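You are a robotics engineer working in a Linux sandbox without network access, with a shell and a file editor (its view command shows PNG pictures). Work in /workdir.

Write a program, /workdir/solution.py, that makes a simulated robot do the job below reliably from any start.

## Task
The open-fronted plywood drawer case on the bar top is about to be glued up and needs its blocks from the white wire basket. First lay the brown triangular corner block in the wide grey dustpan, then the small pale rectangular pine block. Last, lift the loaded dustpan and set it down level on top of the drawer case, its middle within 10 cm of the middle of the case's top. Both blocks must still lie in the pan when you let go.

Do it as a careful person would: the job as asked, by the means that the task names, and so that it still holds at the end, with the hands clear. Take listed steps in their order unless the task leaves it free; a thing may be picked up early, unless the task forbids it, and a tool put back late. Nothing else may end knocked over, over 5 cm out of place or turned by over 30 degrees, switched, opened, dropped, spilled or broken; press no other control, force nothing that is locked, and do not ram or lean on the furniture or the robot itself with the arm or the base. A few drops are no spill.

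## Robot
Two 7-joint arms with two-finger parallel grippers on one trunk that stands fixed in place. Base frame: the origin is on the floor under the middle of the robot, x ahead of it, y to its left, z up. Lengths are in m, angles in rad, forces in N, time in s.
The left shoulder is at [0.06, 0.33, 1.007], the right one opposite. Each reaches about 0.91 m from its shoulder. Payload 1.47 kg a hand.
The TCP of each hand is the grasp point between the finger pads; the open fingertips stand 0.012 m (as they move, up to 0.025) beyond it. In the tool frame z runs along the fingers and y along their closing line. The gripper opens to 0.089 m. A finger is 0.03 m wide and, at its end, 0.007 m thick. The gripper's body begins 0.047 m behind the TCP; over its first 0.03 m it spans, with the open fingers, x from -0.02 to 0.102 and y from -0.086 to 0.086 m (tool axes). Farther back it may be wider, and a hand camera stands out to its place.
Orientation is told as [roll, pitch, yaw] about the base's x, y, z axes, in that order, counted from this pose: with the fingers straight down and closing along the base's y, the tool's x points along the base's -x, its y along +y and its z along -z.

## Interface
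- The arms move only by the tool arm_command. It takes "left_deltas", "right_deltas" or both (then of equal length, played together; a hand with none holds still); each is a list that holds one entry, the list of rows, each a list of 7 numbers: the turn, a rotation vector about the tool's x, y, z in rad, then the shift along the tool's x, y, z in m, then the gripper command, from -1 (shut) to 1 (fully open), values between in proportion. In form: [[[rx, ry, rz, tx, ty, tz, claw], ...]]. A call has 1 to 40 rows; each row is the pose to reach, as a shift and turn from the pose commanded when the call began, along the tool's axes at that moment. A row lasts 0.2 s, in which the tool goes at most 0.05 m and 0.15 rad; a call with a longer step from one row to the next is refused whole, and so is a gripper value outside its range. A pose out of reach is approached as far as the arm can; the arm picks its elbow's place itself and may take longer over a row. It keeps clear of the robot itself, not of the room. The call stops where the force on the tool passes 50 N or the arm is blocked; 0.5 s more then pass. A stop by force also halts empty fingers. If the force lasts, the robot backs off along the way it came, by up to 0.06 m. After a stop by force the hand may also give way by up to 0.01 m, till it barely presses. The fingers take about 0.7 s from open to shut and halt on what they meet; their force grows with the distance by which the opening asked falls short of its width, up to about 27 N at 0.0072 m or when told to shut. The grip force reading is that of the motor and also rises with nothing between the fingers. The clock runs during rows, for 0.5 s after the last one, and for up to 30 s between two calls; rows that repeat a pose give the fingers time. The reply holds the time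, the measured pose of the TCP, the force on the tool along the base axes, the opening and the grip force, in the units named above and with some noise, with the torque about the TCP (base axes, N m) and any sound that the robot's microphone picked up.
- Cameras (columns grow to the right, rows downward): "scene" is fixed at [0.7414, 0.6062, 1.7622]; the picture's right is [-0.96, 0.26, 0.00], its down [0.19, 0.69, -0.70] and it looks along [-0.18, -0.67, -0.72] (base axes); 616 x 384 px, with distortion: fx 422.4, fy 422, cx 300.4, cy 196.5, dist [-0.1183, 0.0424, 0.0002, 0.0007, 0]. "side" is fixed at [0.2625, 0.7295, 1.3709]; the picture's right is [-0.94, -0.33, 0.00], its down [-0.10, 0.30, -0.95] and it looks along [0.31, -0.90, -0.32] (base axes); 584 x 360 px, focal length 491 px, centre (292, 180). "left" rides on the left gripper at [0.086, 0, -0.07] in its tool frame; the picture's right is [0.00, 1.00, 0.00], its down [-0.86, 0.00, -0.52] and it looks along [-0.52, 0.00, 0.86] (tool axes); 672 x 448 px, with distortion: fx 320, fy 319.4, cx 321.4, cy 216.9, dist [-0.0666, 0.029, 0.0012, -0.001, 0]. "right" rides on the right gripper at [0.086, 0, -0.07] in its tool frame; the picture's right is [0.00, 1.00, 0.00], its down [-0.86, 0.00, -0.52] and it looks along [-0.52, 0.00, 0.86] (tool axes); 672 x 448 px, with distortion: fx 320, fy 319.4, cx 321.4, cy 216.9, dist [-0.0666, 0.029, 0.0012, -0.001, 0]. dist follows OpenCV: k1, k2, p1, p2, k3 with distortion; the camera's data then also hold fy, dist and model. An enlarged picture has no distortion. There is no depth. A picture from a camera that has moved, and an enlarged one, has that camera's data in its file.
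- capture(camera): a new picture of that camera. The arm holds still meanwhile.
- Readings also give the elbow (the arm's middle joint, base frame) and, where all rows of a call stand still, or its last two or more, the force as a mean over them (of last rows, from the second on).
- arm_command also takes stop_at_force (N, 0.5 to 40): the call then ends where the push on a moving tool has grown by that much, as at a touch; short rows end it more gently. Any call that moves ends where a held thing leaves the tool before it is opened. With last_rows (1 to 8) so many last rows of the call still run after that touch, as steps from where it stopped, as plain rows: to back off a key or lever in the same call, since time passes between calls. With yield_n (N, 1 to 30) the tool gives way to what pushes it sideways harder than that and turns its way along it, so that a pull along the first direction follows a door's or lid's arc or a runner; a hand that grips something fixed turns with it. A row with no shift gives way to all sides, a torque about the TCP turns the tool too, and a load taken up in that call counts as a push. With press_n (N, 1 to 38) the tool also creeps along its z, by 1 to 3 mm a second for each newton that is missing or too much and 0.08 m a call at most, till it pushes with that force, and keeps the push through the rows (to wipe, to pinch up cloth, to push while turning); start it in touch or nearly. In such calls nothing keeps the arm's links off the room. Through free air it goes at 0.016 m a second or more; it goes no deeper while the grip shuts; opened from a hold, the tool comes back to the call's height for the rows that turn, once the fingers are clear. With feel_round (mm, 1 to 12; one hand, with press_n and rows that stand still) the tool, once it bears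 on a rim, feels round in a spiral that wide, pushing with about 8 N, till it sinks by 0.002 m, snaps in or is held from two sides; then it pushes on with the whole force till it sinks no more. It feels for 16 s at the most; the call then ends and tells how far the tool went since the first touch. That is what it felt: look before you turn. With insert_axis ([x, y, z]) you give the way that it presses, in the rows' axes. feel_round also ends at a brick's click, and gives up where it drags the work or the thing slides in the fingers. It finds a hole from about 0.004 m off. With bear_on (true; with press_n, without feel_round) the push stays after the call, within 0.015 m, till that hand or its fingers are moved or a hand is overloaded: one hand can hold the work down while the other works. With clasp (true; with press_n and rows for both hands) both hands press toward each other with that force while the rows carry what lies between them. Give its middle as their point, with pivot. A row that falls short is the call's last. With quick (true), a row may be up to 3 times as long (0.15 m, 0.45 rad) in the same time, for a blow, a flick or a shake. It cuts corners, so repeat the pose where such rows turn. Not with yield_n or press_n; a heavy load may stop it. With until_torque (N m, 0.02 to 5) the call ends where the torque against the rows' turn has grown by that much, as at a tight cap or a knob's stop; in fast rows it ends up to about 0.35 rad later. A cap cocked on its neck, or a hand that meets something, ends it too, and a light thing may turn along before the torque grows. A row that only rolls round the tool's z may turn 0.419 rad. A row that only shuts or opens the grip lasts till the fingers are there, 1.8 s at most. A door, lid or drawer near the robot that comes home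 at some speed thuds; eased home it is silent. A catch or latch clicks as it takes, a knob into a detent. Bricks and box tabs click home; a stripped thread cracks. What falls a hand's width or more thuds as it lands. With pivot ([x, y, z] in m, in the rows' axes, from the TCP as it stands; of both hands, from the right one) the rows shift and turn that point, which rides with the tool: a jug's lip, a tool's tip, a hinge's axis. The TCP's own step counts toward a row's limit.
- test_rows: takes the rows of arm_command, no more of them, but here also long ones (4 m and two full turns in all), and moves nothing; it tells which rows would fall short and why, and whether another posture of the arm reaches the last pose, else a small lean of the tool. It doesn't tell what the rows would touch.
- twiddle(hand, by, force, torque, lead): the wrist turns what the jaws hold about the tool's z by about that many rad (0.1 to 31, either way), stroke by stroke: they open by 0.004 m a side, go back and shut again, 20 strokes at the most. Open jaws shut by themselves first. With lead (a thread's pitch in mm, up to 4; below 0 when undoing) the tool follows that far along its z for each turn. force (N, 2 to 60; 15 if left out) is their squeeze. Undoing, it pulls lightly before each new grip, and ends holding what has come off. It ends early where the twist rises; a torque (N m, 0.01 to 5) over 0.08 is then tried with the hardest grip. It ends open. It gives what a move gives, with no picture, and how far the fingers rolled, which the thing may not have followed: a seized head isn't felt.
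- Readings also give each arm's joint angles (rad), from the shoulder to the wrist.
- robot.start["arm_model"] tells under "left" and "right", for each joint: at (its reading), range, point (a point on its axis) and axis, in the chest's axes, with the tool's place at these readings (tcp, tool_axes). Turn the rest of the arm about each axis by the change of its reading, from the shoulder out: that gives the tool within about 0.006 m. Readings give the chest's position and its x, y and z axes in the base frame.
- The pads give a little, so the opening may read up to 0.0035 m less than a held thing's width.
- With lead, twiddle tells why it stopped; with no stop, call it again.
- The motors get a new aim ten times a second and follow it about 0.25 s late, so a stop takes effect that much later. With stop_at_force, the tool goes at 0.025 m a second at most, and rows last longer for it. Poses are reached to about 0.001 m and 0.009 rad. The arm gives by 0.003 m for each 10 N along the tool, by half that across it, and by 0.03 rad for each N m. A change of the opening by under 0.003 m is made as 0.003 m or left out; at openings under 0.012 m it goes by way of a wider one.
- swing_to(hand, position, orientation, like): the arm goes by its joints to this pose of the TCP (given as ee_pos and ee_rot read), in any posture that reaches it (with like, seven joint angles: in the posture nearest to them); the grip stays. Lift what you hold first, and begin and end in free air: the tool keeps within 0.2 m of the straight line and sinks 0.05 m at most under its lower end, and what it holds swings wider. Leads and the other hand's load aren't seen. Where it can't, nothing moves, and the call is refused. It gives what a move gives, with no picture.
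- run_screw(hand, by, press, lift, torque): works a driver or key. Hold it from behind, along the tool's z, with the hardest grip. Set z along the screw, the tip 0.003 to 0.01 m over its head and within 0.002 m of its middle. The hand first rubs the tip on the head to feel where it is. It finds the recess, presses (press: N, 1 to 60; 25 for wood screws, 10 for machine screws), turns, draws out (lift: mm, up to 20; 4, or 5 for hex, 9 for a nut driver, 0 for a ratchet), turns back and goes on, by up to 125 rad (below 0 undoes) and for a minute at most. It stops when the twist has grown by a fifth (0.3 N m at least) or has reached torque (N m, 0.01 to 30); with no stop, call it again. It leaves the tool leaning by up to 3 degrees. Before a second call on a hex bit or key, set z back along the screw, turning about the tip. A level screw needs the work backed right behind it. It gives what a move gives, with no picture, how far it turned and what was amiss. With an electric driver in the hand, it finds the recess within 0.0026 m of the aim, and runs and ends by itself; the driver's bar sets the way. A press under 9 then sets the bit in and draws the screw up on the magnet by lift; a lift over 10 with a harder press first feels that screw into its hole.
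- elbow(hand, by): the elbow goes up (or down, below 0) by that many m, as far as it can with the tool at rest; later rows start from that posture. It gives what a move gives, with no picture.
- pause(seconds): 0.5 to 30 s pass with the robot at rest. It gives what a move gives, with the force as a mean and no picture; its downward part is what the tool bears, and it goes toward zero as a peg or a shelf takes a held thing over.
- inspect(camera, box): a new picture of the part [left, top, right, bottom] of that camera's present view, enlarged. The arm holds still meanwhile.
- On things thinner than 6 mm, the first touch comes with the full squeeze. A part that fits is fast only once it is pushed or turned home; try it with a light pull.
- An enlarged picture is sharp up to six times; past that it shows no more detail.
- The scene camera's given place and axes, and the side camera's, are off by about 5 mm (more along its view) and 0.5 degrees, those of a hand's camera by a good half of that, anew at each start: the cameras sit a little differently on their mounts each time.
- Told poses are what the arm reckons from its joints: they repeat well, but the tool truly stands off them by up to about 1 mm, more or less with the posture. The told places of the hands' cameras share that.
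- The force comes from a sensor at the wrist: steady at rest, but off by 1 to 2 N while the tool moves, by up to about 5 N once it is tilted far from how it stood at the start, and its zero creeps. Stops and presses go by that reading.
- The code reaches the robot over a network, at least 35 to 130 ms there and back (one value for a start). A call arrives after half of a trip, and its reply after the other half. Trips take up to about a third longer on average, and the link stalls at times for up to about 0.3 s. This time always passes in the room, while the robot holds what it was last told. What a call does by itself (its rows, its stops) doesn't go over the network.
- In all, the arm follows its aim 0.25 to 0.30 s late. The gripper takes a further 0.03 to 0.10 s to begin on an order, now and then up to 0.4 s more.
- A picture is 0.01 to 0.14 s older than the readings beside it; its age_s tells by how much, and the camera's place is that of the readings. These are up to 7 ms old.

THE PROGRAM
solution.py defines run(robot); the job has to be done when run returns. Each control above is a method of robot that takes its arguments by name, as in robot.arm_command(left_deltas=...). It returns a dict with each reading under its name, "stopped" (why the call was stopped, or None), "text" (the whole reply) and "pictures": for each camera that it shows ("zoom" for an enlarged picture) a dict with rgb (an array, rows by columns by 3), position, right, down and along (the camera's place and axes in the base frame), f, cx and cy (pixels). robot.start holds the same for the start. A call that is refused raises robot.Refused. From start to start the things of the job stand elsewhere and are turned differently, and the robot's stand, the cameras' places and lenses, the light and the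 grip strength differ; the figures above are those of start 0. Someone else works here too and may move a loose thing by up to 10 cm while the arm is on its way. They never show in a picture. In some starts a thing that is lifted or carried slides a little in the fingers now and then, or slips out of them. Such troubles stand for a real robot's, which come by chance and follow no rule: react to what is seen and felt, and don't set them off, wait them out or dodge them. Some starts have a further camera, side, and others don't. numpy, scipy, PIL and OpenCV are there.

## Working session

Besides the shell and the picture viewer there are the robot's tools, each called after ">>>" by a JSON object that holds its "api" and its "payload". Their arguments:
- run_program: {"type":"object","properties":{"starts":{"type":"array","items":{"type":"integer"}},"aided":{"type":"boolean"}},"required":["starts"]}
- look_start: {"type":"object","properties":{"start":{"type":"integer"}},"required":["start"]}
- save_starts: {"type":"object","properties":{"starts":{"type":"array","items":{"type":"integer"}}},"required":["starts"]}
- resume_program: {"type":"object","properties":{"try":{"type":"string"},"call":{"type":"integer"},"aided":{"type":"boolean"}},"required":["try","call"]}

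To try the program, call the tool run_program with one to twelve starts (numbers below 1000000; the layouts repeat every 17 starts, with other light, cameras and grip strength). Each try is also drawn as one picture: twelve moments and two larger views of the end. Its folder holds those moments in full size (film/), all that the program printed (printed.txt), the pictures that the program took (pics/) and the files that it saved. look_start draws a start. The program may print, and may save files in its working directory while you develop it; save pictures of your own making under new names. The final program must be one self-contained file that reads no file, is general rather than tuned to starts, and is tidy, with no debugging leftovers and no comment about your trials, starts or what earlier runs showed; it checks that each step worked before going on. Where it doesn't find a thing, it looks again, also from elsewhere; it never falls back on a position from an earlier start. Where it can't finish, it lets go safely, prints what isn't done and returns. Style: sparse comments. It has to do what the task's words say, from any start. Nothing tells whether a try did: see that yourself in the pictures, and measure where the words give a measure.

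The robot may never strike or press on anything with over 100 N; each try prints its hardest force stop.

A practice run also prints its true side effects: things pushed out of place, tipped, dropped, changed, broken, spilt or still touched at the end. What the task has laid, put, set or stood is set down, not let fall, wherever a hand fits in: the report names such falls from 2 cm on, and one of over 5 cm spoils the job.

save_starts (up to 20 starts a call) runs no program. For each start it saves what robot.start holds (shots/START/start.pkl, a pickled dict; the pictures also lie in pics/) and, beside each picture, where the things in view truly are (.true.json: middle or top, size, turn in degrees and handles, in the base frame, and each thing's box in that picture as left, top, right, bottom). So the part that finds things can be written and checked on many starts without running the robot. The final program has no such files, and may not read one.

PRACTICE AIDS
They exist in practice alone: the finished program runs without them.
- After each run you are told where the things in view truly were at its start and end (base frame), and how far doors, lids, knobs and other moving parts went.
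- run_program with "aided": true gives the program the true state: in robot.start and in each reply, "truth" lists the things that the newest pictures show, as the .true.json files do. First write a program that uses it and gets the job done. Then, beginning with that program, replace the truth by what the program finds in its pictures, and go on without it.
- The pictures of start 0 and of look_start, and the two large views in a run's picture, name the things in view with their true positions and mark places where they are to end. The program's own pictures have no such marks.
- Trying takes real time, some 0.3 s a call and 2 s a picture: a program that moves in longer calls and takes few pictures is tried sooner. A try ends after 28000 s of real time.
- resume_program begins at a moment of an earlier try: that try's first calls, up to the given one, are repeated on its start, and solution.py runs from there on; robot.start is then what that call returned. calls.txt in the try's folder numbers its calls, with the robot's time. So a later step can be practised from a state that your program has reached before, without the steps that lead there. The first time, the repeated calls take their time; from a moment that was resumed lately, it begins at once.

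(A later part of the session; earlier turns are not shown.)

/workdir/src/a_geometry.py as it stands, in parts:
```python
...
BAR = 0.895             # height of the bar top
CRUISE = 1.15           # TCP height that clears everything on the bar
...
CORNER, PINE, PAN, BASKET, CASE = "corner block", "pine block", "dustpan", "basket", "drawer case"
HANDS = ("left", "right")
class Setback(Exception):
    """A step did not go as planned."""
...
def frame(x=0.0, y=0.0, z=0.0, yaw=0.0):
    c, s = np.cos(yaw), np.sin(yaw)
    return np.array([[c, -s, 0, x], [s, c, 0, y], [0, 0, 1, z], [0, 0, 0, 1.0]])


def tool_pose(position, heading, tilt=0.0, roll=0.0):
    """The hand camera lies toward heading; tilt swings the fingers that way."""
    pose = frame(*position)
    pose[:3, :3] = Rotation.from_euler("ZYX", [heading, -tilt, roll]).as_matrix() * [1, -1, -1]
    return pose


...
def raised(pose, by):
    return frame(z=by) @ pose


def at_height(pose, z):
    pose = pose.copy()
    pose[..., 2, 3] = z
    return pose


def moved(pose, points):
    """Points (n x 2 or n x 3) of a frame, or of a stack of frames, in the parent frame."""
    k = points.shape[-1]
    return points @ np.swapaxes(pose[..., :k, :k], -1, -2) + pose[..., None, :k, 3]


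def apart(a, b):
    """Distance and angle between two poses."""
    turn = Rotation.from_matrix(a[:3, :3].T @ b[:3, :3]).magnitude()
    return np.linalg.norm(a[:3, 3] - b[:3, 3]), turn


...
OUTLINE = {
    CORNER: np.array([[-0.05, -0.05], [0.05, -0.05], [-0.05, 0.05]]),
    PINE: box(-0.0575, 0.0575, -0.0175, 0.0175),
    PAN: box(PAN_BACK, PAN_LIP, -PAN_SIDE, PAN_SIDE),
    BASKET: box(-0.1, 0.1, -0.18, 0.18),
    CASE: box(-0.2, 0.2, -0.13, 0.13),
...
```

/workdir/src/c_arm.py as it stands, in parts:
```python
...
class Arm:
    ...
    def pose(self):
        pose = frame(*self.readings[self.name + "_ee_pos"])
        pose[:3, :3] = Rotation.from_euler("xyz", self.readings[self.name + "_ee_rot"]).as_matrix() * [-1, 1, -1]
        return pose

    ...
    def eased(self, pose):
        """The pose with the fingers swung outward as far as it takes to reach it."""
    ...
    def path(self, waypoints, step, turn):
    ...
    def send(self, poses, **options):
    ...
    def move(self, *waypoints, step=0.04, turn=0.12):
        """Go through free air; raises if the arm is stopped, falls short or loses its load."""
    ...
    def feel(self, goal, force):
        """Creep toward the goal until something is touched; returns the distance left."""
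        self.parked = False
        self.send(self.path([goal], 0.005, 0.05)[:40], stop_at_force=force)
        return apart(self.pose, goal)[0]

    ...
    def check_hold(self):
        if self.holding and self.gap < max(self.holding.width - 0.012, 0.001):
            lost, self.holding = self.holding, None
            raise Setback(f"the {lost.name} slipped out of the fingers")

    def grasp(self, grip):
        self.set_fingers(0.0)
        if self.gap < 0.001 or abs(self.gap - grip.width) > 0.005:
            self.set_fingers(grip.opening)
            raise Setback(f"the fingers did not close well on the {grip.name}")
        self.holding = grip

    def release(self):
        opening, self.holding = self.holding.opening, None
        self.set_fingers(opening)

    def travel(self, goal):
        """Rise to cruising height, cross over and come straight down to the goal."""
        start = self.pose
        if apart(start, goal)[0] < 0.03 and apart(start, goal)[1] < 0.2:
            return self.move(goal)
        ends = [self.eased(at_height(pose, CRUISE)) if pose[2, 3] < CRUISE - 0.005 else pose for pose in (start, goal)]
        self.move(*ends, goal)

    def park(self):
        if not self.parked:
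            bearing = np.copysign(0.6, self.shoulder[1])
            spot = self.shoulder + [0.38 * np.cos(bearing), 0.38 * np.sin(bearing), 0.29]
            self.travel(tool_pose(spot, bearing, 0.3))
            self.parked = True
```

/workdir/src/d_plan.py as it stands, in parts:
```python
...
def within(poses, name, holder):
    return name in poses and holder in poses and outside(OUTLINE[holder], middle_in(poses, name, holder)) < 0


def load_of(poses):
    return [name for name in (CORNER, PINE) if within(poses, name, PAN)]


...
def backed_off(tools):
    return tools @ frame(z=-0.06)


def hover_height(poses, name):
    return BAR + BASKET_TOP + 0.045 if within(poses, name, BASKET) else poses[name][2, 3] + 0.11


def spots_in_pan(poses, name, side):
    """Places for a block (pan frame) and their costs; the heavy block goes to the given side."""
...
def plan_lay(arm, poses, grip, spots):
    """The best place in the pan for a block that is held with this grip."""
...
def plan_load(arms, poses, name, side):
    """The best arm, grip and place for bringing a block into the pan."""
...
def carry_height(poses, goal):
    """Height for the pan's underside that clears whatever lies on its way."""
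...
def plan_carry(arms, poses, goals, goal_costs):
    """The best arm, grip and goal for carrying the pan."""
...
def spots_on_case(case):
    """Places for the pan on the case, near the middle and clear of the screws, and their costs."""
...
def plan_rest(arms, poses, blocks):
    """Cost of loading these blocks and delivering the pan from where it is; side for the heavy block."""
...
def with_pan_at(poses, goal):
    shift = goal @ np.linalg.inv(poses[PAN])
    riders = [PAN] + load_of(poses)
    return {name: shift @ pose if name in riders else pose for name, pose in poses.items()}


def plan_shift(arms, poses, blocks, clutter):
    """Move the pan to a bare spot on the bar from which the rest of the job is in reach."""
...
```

View /workdir/dev/m1.png

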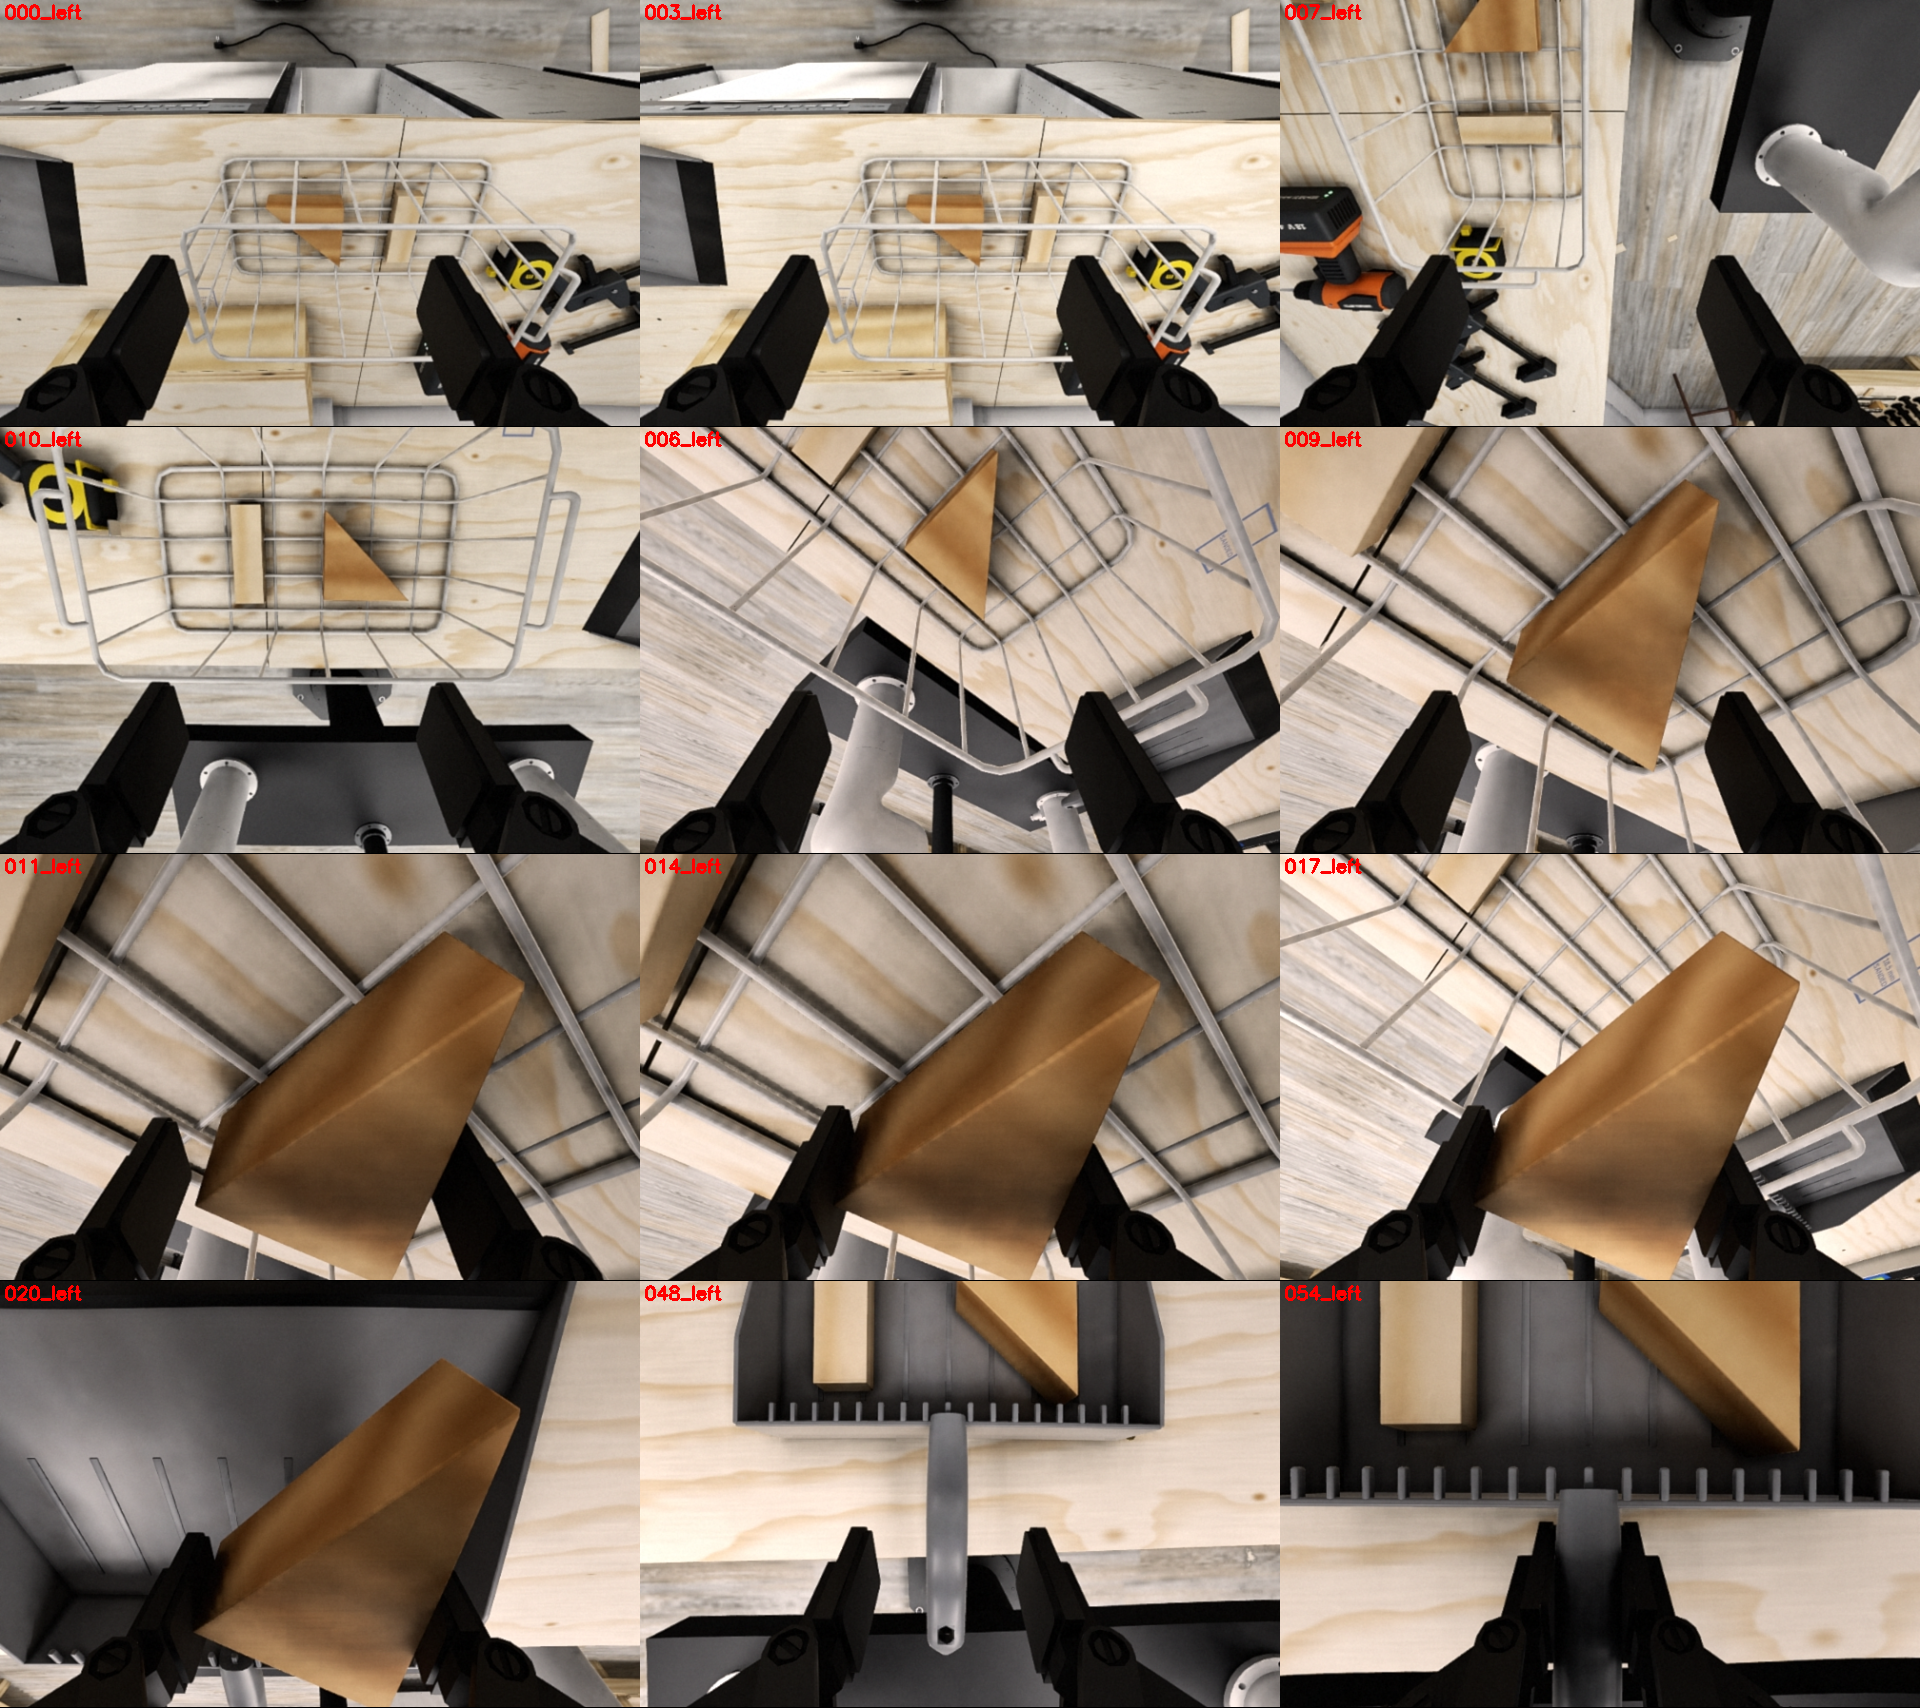

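```bash
cd /workdir; cat > src/e_job.py <<'EOF'
# ---------------------------------------------------------------- the job

class Job:
    def __init__(self, robot):
        readings = dict(robot.start)
        self.robot = robot
        self.arms = [Arm(robot, name, readings) for name in HANDS]
        self.eyes = Eyes(robot, self.arms)
        self.poses = {}
        self.origin = None      # tool pose at which the held thing was picked up

    def survey(self):
        for arm in self.arms:
            arm.park()
        self.poses = self.eyes.survey()

    def recheck(self, arm, name, *others):
        """Find things again from where the hand is; returns how far the first lies from where it was."""
        before = self.poses[name]
        self.poses.update(self.eyes.recheck(arm, self.poses, [name, *others]))
        return np.linalg.norm(moved(before, OUTLINE[name]) - moved(self.poses[name], OUTLINE[name]), axis=1).max()

    def make_way_for(self, arm):
        for other in self.arms:
            if other is not arm:
                other.park()

    def take(self, arm, grip, lead_in):
        """Look once more from close by, then close in and grip."""
        if self.recheck(arm, grip.name) > 0.012:
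            raise Setback(f"the {grip.name} has moved")
        tool = self.poses[grip.name] @ grip.pose
        arm.move(lead_in(tool))
        if arm.feel(tool, 5) > 0.005:
            raise Setback(f"the hand touched something on its way to the {grip.name}")
        arm.grasp(grip)
        self.origin = tool

    def load(self, name, side):
        arms = self.arms
        for _ in range(4):
            plan = require(plan_load(arms, self.poses, name, side), f"no way to bring the {name} into the pan")
            arm, grip = plan.arm, plan.grip
            hover = at_height(self.poses[name] @ grip.pose, hover_height(self.poses, name))
            settled = arms == [arm] and apart(arm.pose, hover)[0] < 0.03
            self.make_way_for(arm)
            arm.opening = grip.opening
            arm.travel(hover)
            if settled:
                break
            self.recheck(arm, name, *[BASKET] * within(self.poses, name, BASKET))
            arms = [arm]
        if arm.feel(raised(self.poses[name] @ grip.pose, 0.06), 5) > 0.005:
            raise Setback(f"the hand touched something on its way to the {name}")
        self.take(arm, grip, lambda tool: raised(tool, 0.06))
        arm.move(raised(arm.pose, 0.02), step=0.01)
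        arm.move(hover, step=0.025)
        self.lay(arm, side)

    def lay(self, arm, side):
        grip, name = arm.holding, arm.holding.name
        for height in (0.2, 0.09, 0.09, 0.09):
            plan = require(plan_lay(arm, self.poses, grip, spots_in_pan(self.poses, name, side)),
                           "the pan is out of reach")
            arm.travel(arm.eased(raised(plan.goal @ grip.pose, height)))
            spot = np.linalg.inv(self.poses[PAN]) @ plan.goal
            pan = self.poses[PAN]
            change = self.recheck(arm, PAN)
            self.poses.update(with_pan_at({**self.poses, PAN: pan}, self.poses[PAN]))
            if height < 0.1 and change < 0.012:
                break
        else:
            raise Setback("the pan does not stay in place")
        tool = self.poses[PAN] @ spot @ grip.pose
        arm.move(raised(tool, 0.07), step=0.02)
        arm.feel(raised(tool, -0.015), 3)
        arm.check_hold()
        if not -0.013 < arm.pose[2, 3] - tool[2, 3] < 0.02:
            raise Setback(f"the {name} did not come to rest on the pan's floor")
        arm.release()
        arm.move(raised(arm.pose, 0.08), step=0.02)

    def carry(self, plan, goals):
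        arm, grip = plan.arm, plan.grip
        self.make_way_for(arm)
        arm.opening = grip.opening
        arm.travel(arm.eased(raised(backed_off(self.poses[PAN] @ grip.pose), 0.12)))
        if self.recheck(arm, PAN) > 0.02:
            raise Setback("the pan has moved")
        arm.move(backed_off(self.poses[PAN] @ grip.pose), step=0.025)
        self.take(arm, grip, backed_off)
        start, end = arm.pose, plan.goal @ grip.pose
        height = carry_height(self.poses, plan.goal) + grip.pose[2, 3]
        arm.move(raised(start, 0.025), step=0.005)
        self.eyes.check(arm)
        arm.move(at_height(start, height), step=0.02)
        self.eyes.check(arm)
        arm.move(at_height(end, height), step=0.02, turn=0.06)
        self.eyes.check(arm)
        arm.move(raised(end, 0.025), step=0.015)
        arm.feel(raised(end, -0.015), 6)
        arm.check_hold()
        arm.release()
        arm.move(backed_off(arm.pose), step=0.01)

    def recover(self):
        """Put down what is held where it came from and lift the hands clear."""
        for arm in self.arms:
            if arm.holding:
                arm.travel(arm.eased(at_height(self.origin, CRUISE)))
                arm.feel(raised(self.origin, 0.05), 5)
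                arm.feel(raised(self.origin, -0.01), 4)
                arm.release()

    def step(self):
        """Look at how things stand and do what comes next; returns whether all is done."""
        self.survey()
        poses = self.poses
        blocks = [name for name in (CORNER, PINE) if name not in load_of(poses)]
        if not blocks and poses[PAN][2, 3] > BAR + 0.1 and np.linalg.norm((poses[PAN] - poses[CASE])[:2, 3]) < 0.085:
            return True
        cost, side = plan_rest(self.arms, poses, blocks)
        if not np.isfinite(cost):
            plan = require(plan_shift(self.arms, poses, blocks, self.eyes.clutter(poses)), "the pan is out of reach")
            self.carry(plan, None)
        elif blocks:
            self.load(blocks[0], side)
        else:
            self.carry(plan_carry(self.arms, poses, *spots_on_case(poses[CASE])), None)
        return False


def require(value, complaint):
    if value is None:
        raise Setback(complaint)
    return value


def run(robot):
    job = Job(robot)
    for _ in range(10):
        try:
            if job.step():
                print("Done.")
                return
        except Setback as setback:
            print("Setback:", setback)
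            job.recover()
    print("Not done.")
EOF
python3 - <<'EOF'
import re
p='/workdir/src/c_arm.py'; s=open(p).read()
s=s.replace("""            bearing = np.copysign(0.6, self.shoulder[1])
            spot = self.shoulder + [0.38 * np.cos(bearing), 0.38 * np.sin(bearing), 0.29]
            self.travel(tool_pose(spot, bearing, 0.3))
""","""            side = np.sign(self.shoulder[1])
            self.travel(tool_pose((0.42, side * 0.52, 1.36), -side * 0.5, 1.0))
""")
s=s.replace("""        self.send(self.path([goal], 0.005, 0.05)[:40], stop_at_force=force)
""","""        poses = self.path([goal], 0.005, 0.05)
        for i in range(0, len(poses), 40):
            if self.send(poses[i:i + 40], stop_at_force=force):
                break
""")
open(p,'w').write(s)
EOF
cat > dev/stub.py <<'EOF'
import pickle
NAMES={'corner block':CORNER,'pine block':PINE,'dustpan':PAN,'freezer basket':BASKET,'plywood drawer case':CASE}
def true_poses(things):
    return {NAMES[t['name']]:frame(t['centre'][0],t['centre'][1],t['foot_top_z'][0],np.radians(t['yaw'])) for t in things if t['name'] in NAMES}
class Eyes:
    def __init__(s,robot,arms):
        s.robot=robot; s.arms=arms; s.n=0; s.known={BASKET:frame(0.45,0.56,BAR)}; s.known.update(true_poses(robot.start['truth']))
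    def shot(s,cam,tag):
        r=s.robot.capture(camera=cam); s.known.update(true_poses(r['truth']))
        return r
    def shots(s,cams,tag):
        rs=[s.shot(c,tag) for c in cams]
        T={t['name']:t for r in rs for t in r['truth']}
        d=dict(tag=tag,pictures={c:r['pictures'][c] for c,r in zip(cams,rs)},truth=list(T.values()),known=dict(s.known),
               arms={a.name:dict(pose=a.pose,gap=a.gap,holding=a.holding.name if a.holding else None,grip=a.holding.pose if a.holding else None,joints=a.readings[a.name+'_joint angles']) for a in s.arms})
        pickle.dump(d,open(f'v{s.n:02d}_{tag}.pkl','wb')); s.n+=1
    def survey(s):
        s.shots(['left','right','scene'],'survey'); return dict(s.known)
    def recheck(s,arm,poses,names):
        s.shots([arm.name]+(['scene'] if arm.holding else []),names[0].split()[0]); return {n:s.known[n] for n in names}
    def check(s,arm):
        s.shots(['left','right','scene'],'held')
    def clutter(s,poses):
        return np.array([[poses[BASKET][0,3]-0.15,y] for y in np.arange(-1,1,0.01)])
EOF
cat > dev/logwrap.py <<'EOF'


_run=run
class _Log:
    def __init__(s,robot):
        s._r=robot; s.start=robot.start; s.Refused=robot.Refused; s.n=0; s.last={t['name']:t for t in robot.start.get('truth',[])}; s.f=open('log.txt','w')
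    def __getattr__(s,name):
        fn=getattr(s._r,name)
        def call(**k):
            r=fn(**k); s.n+=1
            h='left' if 'left_deltas' in k else 'right' if 'right_deltas' in k else None
            line=f'{s.n} {name} {k.get("camera","")}'
            if h:
                line+=f"{h} n{len(k[h+'_deltas'][0])} sf{k.get('stop_at_force')} t{r['t']} p{r[h+'_ee_pos']} r{np.round(np.degrees(r[h+'_ee_rot']))} gap{r[h+'_finger_gap']} gf{r[h+'_gripper_force']} F{r[h+'_contact_force']} T{r[h+'_wrist_torque']} {r['stopped'] or ''} {r.get('sound','')}"
                extra=[l for l in r['text'].split('\n') if not l.startswith(('t:','left_','right_','chest','truth'))]
                if extra: line+=' |'+' '.join(extra)[:200]
            for t in r.get('truth',[]):
                o=s.last.get(t['name'])
                if o and (np.linalg.norm(np.subtract(o['centre'],t['centre']))>0.0015 or abs(o['yaw']-t['yaw'])>1 or abs(o.get('tilt',0)-t.get('tilt',0))>1):
                    line+=f"\n      ~ {t['name']} {t['centre']} yaw {t['yaw']} tilt {t.get('tilt')} z {t['foot_top_z']}"
                    s.last[t['name']]=t
                if not o: s.last[t['name']]=t
            s.f.write(line+'\n'); s.f.flush()
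            return r
        return call
def run(robot):
    import builtins
    L=_Log(robot); pr=builtins.print
    def p(*a,**k):
        pr(f'[{L.n}]',*a,**k); L.f.write('### '+' '.join(map(str,a))+'\n'); L.f.flush()
    globals()['print']=p
    _run(L)
EOF
cat > dev/build.sh <<'EOF'
#!/bin/bash
# usage: build.sh stub|dev|final
cd /workdir
join() { for f in "$@"; do cat $f; echo; echo; done; }
case $1 in
 stub) join src/a_geometry.py dev/stub.py src/c_arm.py src/d_plan.py src/e_job.py dev/logwrap.py > solution.py;;
 dev) join src/a_geometry.py src/b_*.py src/c_arm.py src/d_plan.py src/e_job.py dev/logwrap.py > solution.py;;
 final) join src/a_geometry.py src/b_*.py src/c_arm.py src/d_plan.py src/e_job.py | sed -e :a -e '/^\n*$/{$d;N;ba' -e '}' > solution.py;;
esac
python3 -m py_compile solution.py && rm -rf __pycache__; wc -l solution.py
EOF
chmod +x dev/build.sh; dev/build.sh stub
```

```text
762 solution.py
```

>>> {"api": "run_program", "payload": {"starts": [2,3], "aided": true}}

```text
start 2: the program crashed; ended at 5 s after 1 calls; force stops 0; side effects: none; picture: runs/008_start2/film.png
truly, at the start (base frame, m): corner block middle [0.49, 0.189, 0.92], turned -91.0 degrees; dustpan middle [0.503, -0.13, 0.927], turned 94.0 degrees; pine block middle [0.484, 0.33, 0.91], turned 0.0 degrees; plywood drawer case middle [0.86, -0.108, 0.965], turned 76.0 degrees; freezer basket middle [0.485, 0.26, 0.98], turned 0.0 degrees; dishwasher start button middle [0.35, -0.22, 0.819], slid to -0.0 (shut 0.0, open 0.002)
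truly, at the end (base frame, m): corner block middle [0.49, 0.189, 0.92], turned -91.0 degrees; dustpan middle [0.503, -0.13, 0.927], turned 94.0 degrees; pine block middle [0.484, 0.33, 0.91], turned 0.0 degrees; plywood drawer case middle [0.86, -0.108, 0.965], turned 76.0 degrees; dishwasher start button middle [0.35, -0.22, 0.819], slid to -0.0 (shut 0.0, open 0.002); tape hook middle [0.533, 0.488, 0.917], slid to -0.0 (shut 0.0, open 0.6)
truly, parts that move: dishwasher start button slides from 0 (shut) to 2 (open) mm: -0 at the start, -0 to -0 on the way, -0 at the end; tape hook slides from 0 (shut) to 600 (open) mm: -0 at the start, -0 to -0 on the way, -0 at the end
Traceback (most recent call last):
  File "solution.py", line 760, in run
    _run(L)
    ~~~~^^^
  File "solution.py", line 720, in run
    if job.step():
       ~~~~~~~~^^
  File "solution.py", line 694, in step
    self.survey()
    ~~~~~~~~~~~^^
  File "solution.py", line 591, in survey
    arm.park()
    ~~~~~~~~^^
  File "solution.py", line 328, in park
    self.travel(tool_pose((0.42, side * 0.52, 1.36), -side * 0.5, 1.0))
    ~~~~~~~~~~~^^^^^^^^^^^^^^^^^^^^^^^^^^^^^^^^^^^^^^^^^^^^^^^^^^^^^^^^
  File "solution.py", line 323, in travel
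    self.move(*ends, goal)
    ~~~~~~~~~^^^^^^^^^^^^^
  File "solution.py", line 282, in move
    stopped = self.send(poses[i:i + chunk])
  File "solution.py", line 272, in send
    reply = self.robot.arm_command(**{self.name + "_deltas": [rows]}, **options)
  File "solution.py", line 747, in call
    if o and (np.linalg.norm(np.subtract(o['centre'],t['centre']))>0.0015 or abs(o['yaw']-t['yaw'])>1 or abs(o.get('tilt',0)-t.get('tilt',0))>1):
                                                                                 ~^^^^^^^
KeyError: 'yaw'

start 3: the program crashed; ended at 5 s after 1 calls; force stops 0; side effects: none; picture: runs/008_start3/film.png
truly, at the start (base frame, m): corner block middle [0.45, 0.49, 0.92], turned -90.0 degrees; dustpan middle [0.453, 0.087, 0.927], turned -70.0 degrees; pine block middle [0.45, 0.63, 0.91], turned 0.0 degrees; plywood drawer case middle [0.828, 0.095, 0.965], turned 92.0 degrees; freezer basket middle [0.45, 0.56, 0.98], turned 0.0 degrees; dishwasher start button middle [0.3, 0.08, 0.819], slid to -0.0 (shut 0.0, open 0.002); heavy program button middle [0.3, 0.342, 0.815], slid to -0.0 (shut 0.0, open 0.002); normal program button middle [0.3, 0.318, 0.815], slid to -0.0 (shut 0.0, open 0.002); eco program button middle [0.3, 0.295, 0.815], slid to -0.0 (shut 0.0, open 0.002); cross head screwdriver middle [0.72, -0.193, 0.908], turned -4.0 degrees; glass program button middle [0.3, 0.271, 0.815], slid to -0.0 (shut 0.0, open 0.002); rapid program button middle [0.3, 0.248, 0.815], slid to -0.0 (shut 0.0, open 0.002); rinse program button middle [0.3, 0.224, 0.815], slid to -0.0 (shut 0.0, open 0.002); cancel button middle [0.3, 0.175, 0.815], slid to -0.0 (shut 0.0, open 0.002)
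truly, at the end (base frame, m): corner block middle [0.45, 0.49, 0.92], turned -90.0 degrees; dustpan middle [0.453, 0.087, 0.927], turned -70.0 degrees; pine block middle [0.45, 0.63, 0.91], turned 0.0 degrees; plywood drawer case middle [0.828, 0.095, 0.965], turned 92.0 degrees; started nail middle [0.71, 0.03, 1.035], slid to 0.02 (shut 0.0, open 0.02); freezer basket middle [0.45, 0.56, 0.98], turned 0.0 degrees; dishwasher start button middle [0.3, 0.08, 0.819], slid to -0.0 (shut 0.0, open 0.002); cross head screwdriver middle [0.72, -0.193, 0.908], turned -4.0 degrees; cancel button middle [0.3, 0.175, 0.815], slid to -0.0 (shut 0.0, open 0.002)
truly, parts that move: dishwasher start button slides from 0 (shut) to 2 (open) mm: -0 at the start, -0 to -0 on the way, -0 at the end; heavy program button slides from 0 (shut) to 2 (open) mm: -0 at the start, -0 to -0 on the way, -0 at the end; normal program button slides from 0 (shut) to 2 (open) mm: -0 at the start, -0 to -0 on the way, -0 at the end; eco program button slides from 0 (shut) to 2 (open) mm: -0 at the start, -0 to -0 on the way, -0 at the end; glass program button slides from 0 (shut) to 2 (open) mm: -0 at the start, -0 to -0 on the way, -0 at the end; rapid program button slides from 0 (shut) to 2 (open) mm: -0 at the start, -0 to -0 on the way, -0 at the end; rinse program button slides from 0 (shut) to 2 (open) mm: -0 at the start, -0 to -0 on the way, -0 at the end; cancel button slides from 0 (shut) to 2 (open) mm: -0 at the start, -0 to -0 on the way, -0 at the end
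Traceback (most recent call last):
  File "solution.py", line 760, in run
    _run(L)
    ~~~~^^^
  File "solution.py", line 720, in run
    if job.step():
       ~~~~~~~~^^
  File "solution.py", line 694, in step
    self.survey()
    ~~~~~~~~~~~^^
  File "solution.py", line 591, in survey
    arm.park()
    ~~~~~~~~^^
  File "solution.py", line 328, in park
    self.travel(tool_pose((0.42, side * 0.52, 1.36), -side * 0.5, 1.0))
    ~~~~~~~~~~~^^^^^^^^^^^^^^^^^^^^^^^^^^^^^^^^^^^^^^^^^^^^^^^^^^^^^^^^
  File "solution.py", line 323, in travel
    self.move(*ends, goal)
    ~~~~~~~~~^^^^^^^^^^^^^
  File "solution.py", line 282, in move
    stopped = self.send(poses[i:i + chunk])
  File "solution.py", line 272, in send
    reply = self.robot.arm_command(**{self.name + "_deltas": [rows]}, **options)
  File "solution.py", line 747, in call
    if o and (np.linalg.norm(np.subtract(o['centre'],t['centre']))>0.0015 or abs(o['yaw']-t['yaw'])>1 or abs(o.get('tilt',0)-t.get('tilt',0))>1):
                                                                                 ~^^^^^^^
KeyError: 'yaw'
```

```bash
cd /workdir; sed -i "s/if o and (np.linalg/if o and 'yaw' in t and (np.linalg/" dev/logwrap.py; dev/build.sh stub
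python3 - <<'EOF'
import json,glob,numpy as np
for s in [0,1,2,3,4,5,6,7,8,9,10,12,13,14,15,16]:
    T={}
    for f in glob.glob(f'shots/{s}/pics/*.true.json'):
        for t in json.load(open(f))['things']: T[t['name']]=t
    c=T['plywood drawer case']; a=np.radians(c['yaw']); R=np.array([[np.cos(a),np.sin(a)],[-np.sin(a),np.cos(a)]])
    print(s,c['centre'],c['yaw'],[(n,np.round(R@(np.array(t['centre'][:2])-c['centre'][:2]),3).tolist(),t['centre'][2],t.get('size')) for n,t in T.items() if 'nail' in n or ('screw' in n and 'driver' not in n)])
print(T.keys())
EOF
ls runs/008_start3/film; cp runs/008_start3/film.png /tmp/f.png
```

```text
762 solution.py
0 [0.867, -0.101, 0.965] 93.0 []
1 [0.815, -0.454, 0.965] -93.0 []
2 [0.86, -0.108, 0.965] 76.0 []
3 [0.828, 0.095, 0.965] 92.0 []
4 [0.825, 0.171, 0.965] 94.0 []
5 [0.861, -0.077, 0.965] -92.0 []
6 [0.875, -0.197, 0.965] -96.0 []
7 [0.841, -0.181, 0.965] 69.0 []
8 [0.853, -0.067, 0.965] 87.0 []
9 [0.885, -0.18, 0.965] -88.0 []
10 [0.903, -0.253, 0.965] -102.0 []
12 [0.835, 0.243, 0.965] 94.0 []
13 [0.896, -0.217, 0.965] -108.0 []
14 [0.888, -0.223, 0.965] 95.0 []
15 [0.798, -0.34, 0.965] -98.0 []
16 [0.821, -0.163, 0.965] -87.0 [('started screw', [-0.191, -0.081], 1.051, None)]
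dict_keys(['corner block', 'dustpan', 'pine block', 'plywood drawer case', 'freezer basket', 'started screw', 'heavy program button', 'normal program button', 'eco program button', 'glass program button'])
00_0s.png
01_0s.png
02_0s.png
03_5s.png
04_5s.png
05_5s.png
06_5s.png
07_5s.png
08_5s.png
09_5s.png
10_5s.png
11_5s.png
```

View /workdir/runs/008_start3/film.png

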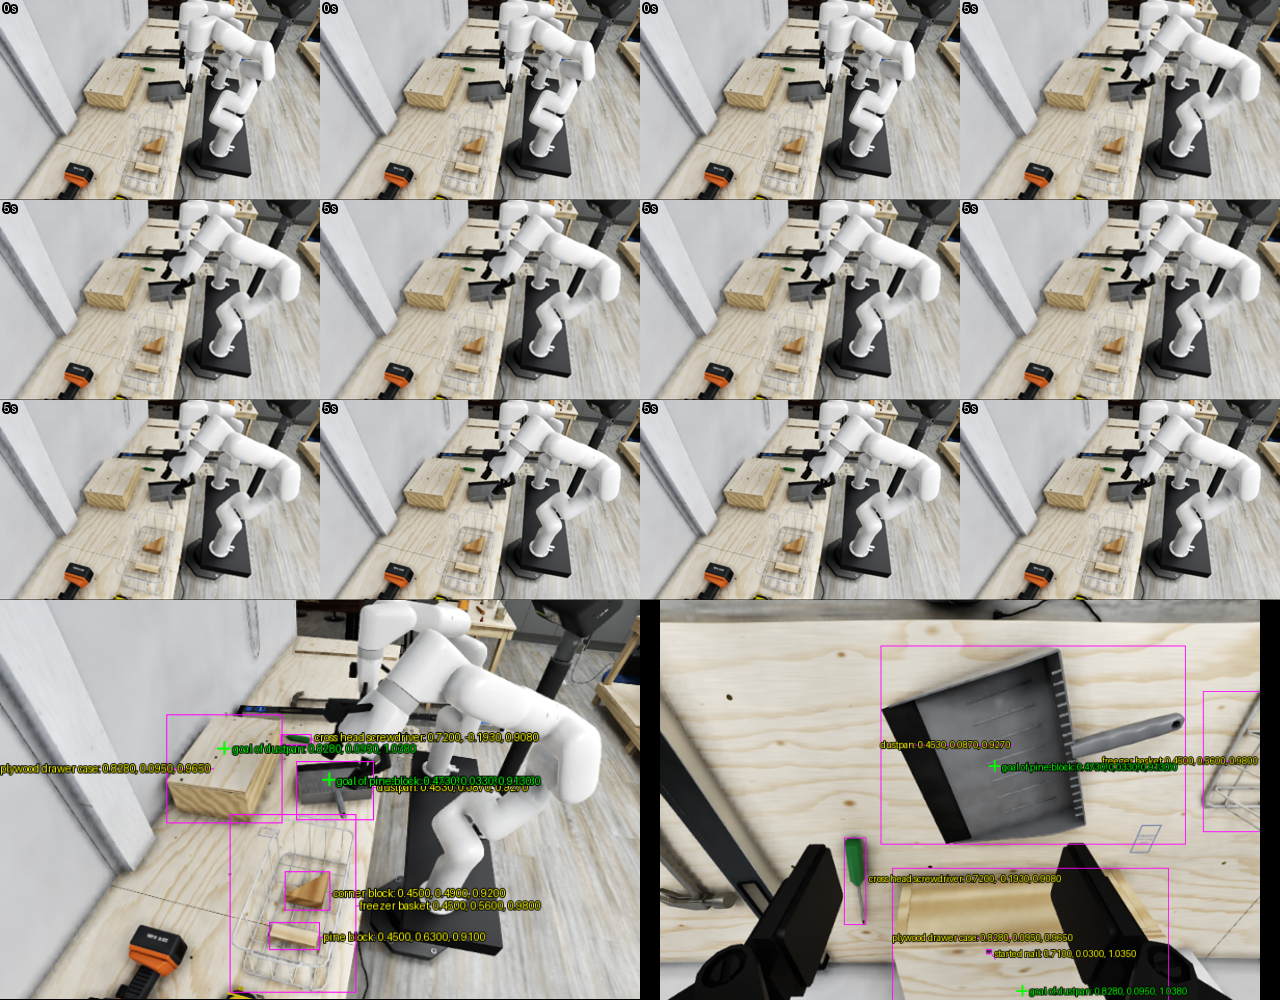

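>>> {"api": "run_program", "payload": {"starts": [2,3], "aided": true}}

```text
start 2: the program crashed; ended at 20 s after 8 calls; force stops 0; side effects: none; picture: runs/009_start2/film.png
truly, at the start (base frame, m): corner block middle [0.49, 0.189, 0.92], turned -91.0 degrees; dustpan middle [0.503, -0.13, 0.927], turned 94.0 degrees; pine block middle [0.484, 0.33, 0.91], turned 0.0 degrees; plywood drawer case middle [0.86, -0.108, 0.965], turned 76.0 degrees; freezer basket middle [0.485, 0.26, 0.98], turned 0.0 degrees; dishwasher start button middle [0.35, -0.22, 0.819], slid to -0.0 (shut 0.0, open 0.002)
truly, at the end (base frame, m): corner block middle [0.49, 0.189, 0.92], turned -91.0 degrees; dustpan middle [0.503, -0.13, 0.927], turned 94.0 degrees; pine block middle [0.484, 0.33, 0.91], turned 0.0 degrees; plywood drawer case middle [0.86, -0.108, 0.965], turned 76.0 degrees; freezer basket middle [0.485, 0.26, 0.98], turned 0.0 degrees; tape hook middle [0.533, 0.488, 0.917], slid to -0.0 (shut 0.0, open 0.6); tape measure lock middle [0.58, 0.485, 0.917], slid to 0.0 (shut 0.0, open 0.013); tape measure middle [0.568, 0.531, 0.917], turned -90.0 degrees; battery pack middle [0.802, 0.448, 0.933], turned 0.0 degrees
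truly, parts that move: dishwasher start button slides from 0 (shut) to 2 (open) mm: -0 at the start, -0 to -0 on the way, -0 at the end; tape hook slides from 0 (shut) to 600 (open) mm: -0 at the start, -0 to -0 on the way, -0 at the end; tape measure lock slides from 0 (shut) to 13 (open) mm: 0 at the start, 0 to 0 on the way, 0 at the end
Traceback (most recent call last):
  File "solution.py", line 760, in run
    _run(L)
    ~~~~^^^
  File "solution.py", line 720, in run
    if job.step():
       ~~~~~~~~^^
  File "solution.py", line 704, in step
    self.load(blocks[0], side)
    ~~~~~~~~~^^^^^^^^^^^^^^^^^
  File "solution.py", line 628, in load
    self.recheck(arm, name, *[BASKET] * within(self.poses, name, BASKET))
                             ~~~~~~~~~^~~~~~~~~~~~~~~~~~~~~~~~~~~~~~~~~~
TypeError: can't multiply sequence by non-int of type 'numpy.bool'

start 3: the program crashed; ended at 20 s after 8 calls; force stops 0; side effects: none; picture: runs/009_start3/film.png
truly, at the start (base frame, m): corner block middle [0.45, 0.49, 0.92], turned -90.0 degrees; dustpan middle [0.453, 0.087, 0.927], turned -70.0 degrees; pine block middle [0.45, 0.63, 0.91], turned 0.0 degrees; plywood drawer case middle [0.828, 0.095, 0.965], turned 92.0 degrees; freezer basket middle [0.45, 0.56, 0.98], turned 0.0 degrees; dishwasher start button middle [0.3, 0.08, 0.819], slid to -0.0 (shut 0.0, open 0.002); heavy program button middle [0.3, 0.342, 0.815], slid to -0.0 (shut 0.0, open 0.002); normal program button middle [0.3, 0.318, 0.815], slid to -0.0 (shut 0.0, open 0.002); eco program button middle [0.3, 0.295, 0.815], slid to -0.0 (shut 0.0, open 0.002); cross head screwdriver middle [0.72, -0.193, 0.908], turned -4.0 degrees; glass program button middle [0.3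, 0.271, 0.815], slid to -0.0 (shut 0.0, open 0.002); rapid program button middle [0.3, 0.248, 0.815], slid to -0.0 (shut 0.0, open 0.002); rinse program button middle [0.3, 0.224, 0.815], slid to -0.0 (shut 0.0, open 0.002); cancel button middle [0.3, 0.175, 0.815], slid to -0.0 (shut 0.0, open 0.002)
truly, at the end (base frame, m): corner block middle [0.45, 0.49, 0.92], turned -90.0 degrees; dustpan middle [0.453, 0.087, 0.927], turned -70.0 degrees; pine block middle [0.45, 0.63, 0.91], turned 0.0 degrees; plywood drawer case middle [0.828, 0.095, 0.965], turned 92.0 degrees; freezer basket middle [0.45, 0.56, 0.98], turned 0.0 degrees; tape hook middle [0.483, 0.788, 0.917], slid to -0.0 (shut 0.0, open 0.6); tape measure lock middle [0.53, 0.784, 0.917], slid to 0.0 (shut 0.0, open 0.013); tape measure middle [0.518, 0.831, 0.917], turned -90.0 degrees; battery pack middle [0.752, 0.748, 0.933], turned 0.0 degrees
truly, parts that move: dishwasher start button slides from 0 (shut) to 2 (open) mm: -0 at the start, -0 to -0 on the way, -0 at the end; heavy program button slides from 0 (shut) to 2 (open) mm: -0 at the start, -0 to -0 on the way, -0 at the end; normal program button slides from 0 (shut) to 2 (open) mm: -0 at the start, -0 to -0 on the way, -0 at the end; eco program button slides from 0 (shut) to 2 (open) mm: -0 at the start, -0 to -0 on the way, -0 at the end; glass program button slides from 0 (shut) to 2 (open) mm: -0 at the start, -0 to -0 on the way, -0 at the end; rapid program button slides from 0 (shut) to 2 (open) mm: -0 at the start, -0 to -0 on the way, -0 at the end; rinse program button slides from 0 (shut) to 2 (open) mm: -0 at the start, -0 to -0 on the way, -0 at the end; cancel button slides from 0 (shut) to 2 (open) mm: -0 at the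 start, -0 to -0 on the way, -0 at the end
Traceback (most recent call last):
  File "solution.py", line 760, in run
    _run(L)
    ~~~~^^^
  File "solution.py", line 720, in run
    if job.step():
       ~~~~~~~~^^
  File "solution.py", line 704, in step
    self.load(blocks[0], side)
    ~~~~~~~~~^^^^^^^^^^^^^^^^^
  File "solution.py", line 628, in load
    self.recheck(arm, name, *[BASKET] * within(self.poses, name, BASKET))
                             ~~~~~~~~~^~~~~~~~~~~~~~~~~~~~~~~~~~~~~~~~~~
TypeError: can't multiply sequence by non-int of type 'numpy.bool'
```

```bash
cd /workdir; sed -i 's/return name in poses and holder in poses and outside(OUTLINE\[holder\], middle_in(poses, name, holder)) < 0/return name in poses and holder in poses and bool(outside(OUTLINE[holder], middle_in(poses, name, holder)) < 0)/' src/d_plan.py; dev/build.sh stub
cat > dev/fake.py <<'EOF'
# kinematic stand-in for smoke tests of the stub build
import sys, os, json, glob, pickle, runpy, numpy as np
from scipy.spatial.transform import Rotation as Rot
G=runpy.run_path('/workdir/solution.py'); frame=G['frame']; BAR=G['BAR']
class Fake:
    class Refused(Exception): pass
    def __init__(s,n,events=()):
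        s.start=pickle.load(open(f'/workdir/shots/{n}/start.pkl','rb')); T={}
        for f in glob.glob(f'/workdir/shots/{n}/pics/*.true.json'):
            for t in json.load(open(f))['things']: T[t['name']]=t
        s.P={k:frame(*t['centre'][:2],t['foot_top_z'][0],np.radians(t['yaw'])) for k,t in T.items() if k in G['NAMES']}
        s.P.setdefault('freezer basket',frame(.45,.56,BAR))
        s.r={k:v for k,v in s.start.items() if k.startswith(('left_','right_'))}; s.r['t']=0; s.held={}; s.start['truth']=s.truth(); s.n=0; s.events=dict(events)
        s.T={}
        for h in ('left','right'):
            s.T[h]=frame(*s.r[h+'_ee_pos']); s.T[h][:3,:3]=Rot.from_euler('xyz',s.r[h+'_ee_rot']).as_matrix()*[-1,1,-1]
    def truth(s): return [dict(name=k,centre=np.round(p[:3,3],4).tolist(),yaw=round(float(np.degrees(np.arctan2(p[1,0],p[0,0]))),1),tilt=0,foot_top_z=[round(p[2,3],4),0]) for k,p in s.P.items()]
    def tick(s):
        s.n+=1
        if s.n in s.events: s.events[s.n](s)
    def capture(s,camera):
        s.tick(); return dict(stopped=None,text='',truth=s.truth(),pictures={camera:{}})
    def floor(s,k):
        P=s.P; inv=np.linalg.inv
        if k=='dustpan': return BAR+0.14 if np.linalg.norm((P[k]-P['plywood drawer case'])[:2,3])<0.13 else BAR
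        q=(inv(P['dustpan'])@P[k])[:2,3]
        return P['dustpan'][2,3]+0.003 if -0.043<q[0]<0.17 and abs(q[1])<0.12 else BAR+0.006
    def arm_command(s,stop_at_force=None,**k):
        s.tick(); (key,(rows,)),=k.items(); h=key[:-7]; T0=s.T[h].copy(); last=np.eye(4); stopped=None
        assert 1<=len(rows)<=40
        for row in rows:
            D=np.eye(4); D[:3,:3]=Rot.from_rotvec(row[:3]).as_matrix(); D[:3,3]=row[3:6]; d,a=G['apart'](last,D); last=D
            assert d<=0.05 and a<=0.15 and -1<=row[6]<=1.000001,(d,a,row[6])
            s.T[h]=T0@D; s.r['t']+=0.2; want=(row[6]+1)/2*0.0887
            if h in s.held and want>s.held[h][2]+0.002: del s.held[h]
            if h not in s.held and want<0.001:
                for n,w in (('corner block',0.0708),('pine block',0.035),('dustpan',0.022)):
                    q=(np.linalg.inv(s.P[n])@s.T[h])[:3,3]
                    if n=='dustpan' and -0.08<q[0]<-0.035 and q[2]<0.05 or n!='dustpan' and np.linalg.norm(q[:2])<0.04 and q[2]<0.04:
                        if n=='dustpan' and q[0]>-0.05: w=0.003
                        riders=[n]+([b for b in ('corner block','pine block') if abs(s.floor(b)-s.P[n][2,3]-0.003)<1e-4] if n=='dustpan' else [])
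                        s.held[h]=(n,{b:np.linalg.inv(s.T[h])@s.P[b] for b in riders},w); break
            s.r[h+'_finger_gap']=s.held[h][2] if h in s.held else want
            if h in s.held:
                n,rel,_=s.held[h]
                for b in rel: s.P[b]=s.T[h]@rel[b]
                over=s.floor(n)-s.P[n][2,3]
                if stop_at_force and over>0.001:
                    s.T[h][2,3]+=over
                    for b in rel: s.P[b][2,3]+=over
                    stopped='touch'; break
        s.r[h+'_ee_pos']=np.round(s.T[h][:3,3],4).tolist(); s.r[h+'_ee_rot']=Rot.from_matrix(s.T[h][:3,:3]*[-1,1,-1]).as_euler('xyz').round(4).tolist()
        return dict(s.r,stopped=stopped,text='',truth=s.truth())
if __name__=='__main__':
    os.makedirs('/tmp/fake',exist_ok=True); os.chdir('/tmp/fake')
    for n in map(int,sys.argv[1:]):
        f=Fake(n); print('== start',n); G['run'](f); print('   t',round(f.r['t']))
EOF
time python3 dev/fake.py 0 2 3 5 2>&1 | tail -30
```

```text
762 solution.py
== start 0
[111] Done.
   t 107
== start 2
[83] Done.
   t 88
== start 3
[82] Done.
   t 84
== start 5
[109] Done.
   t 101
real	0m15.411s
user	0m14.344s
sys	0m0.344s
```

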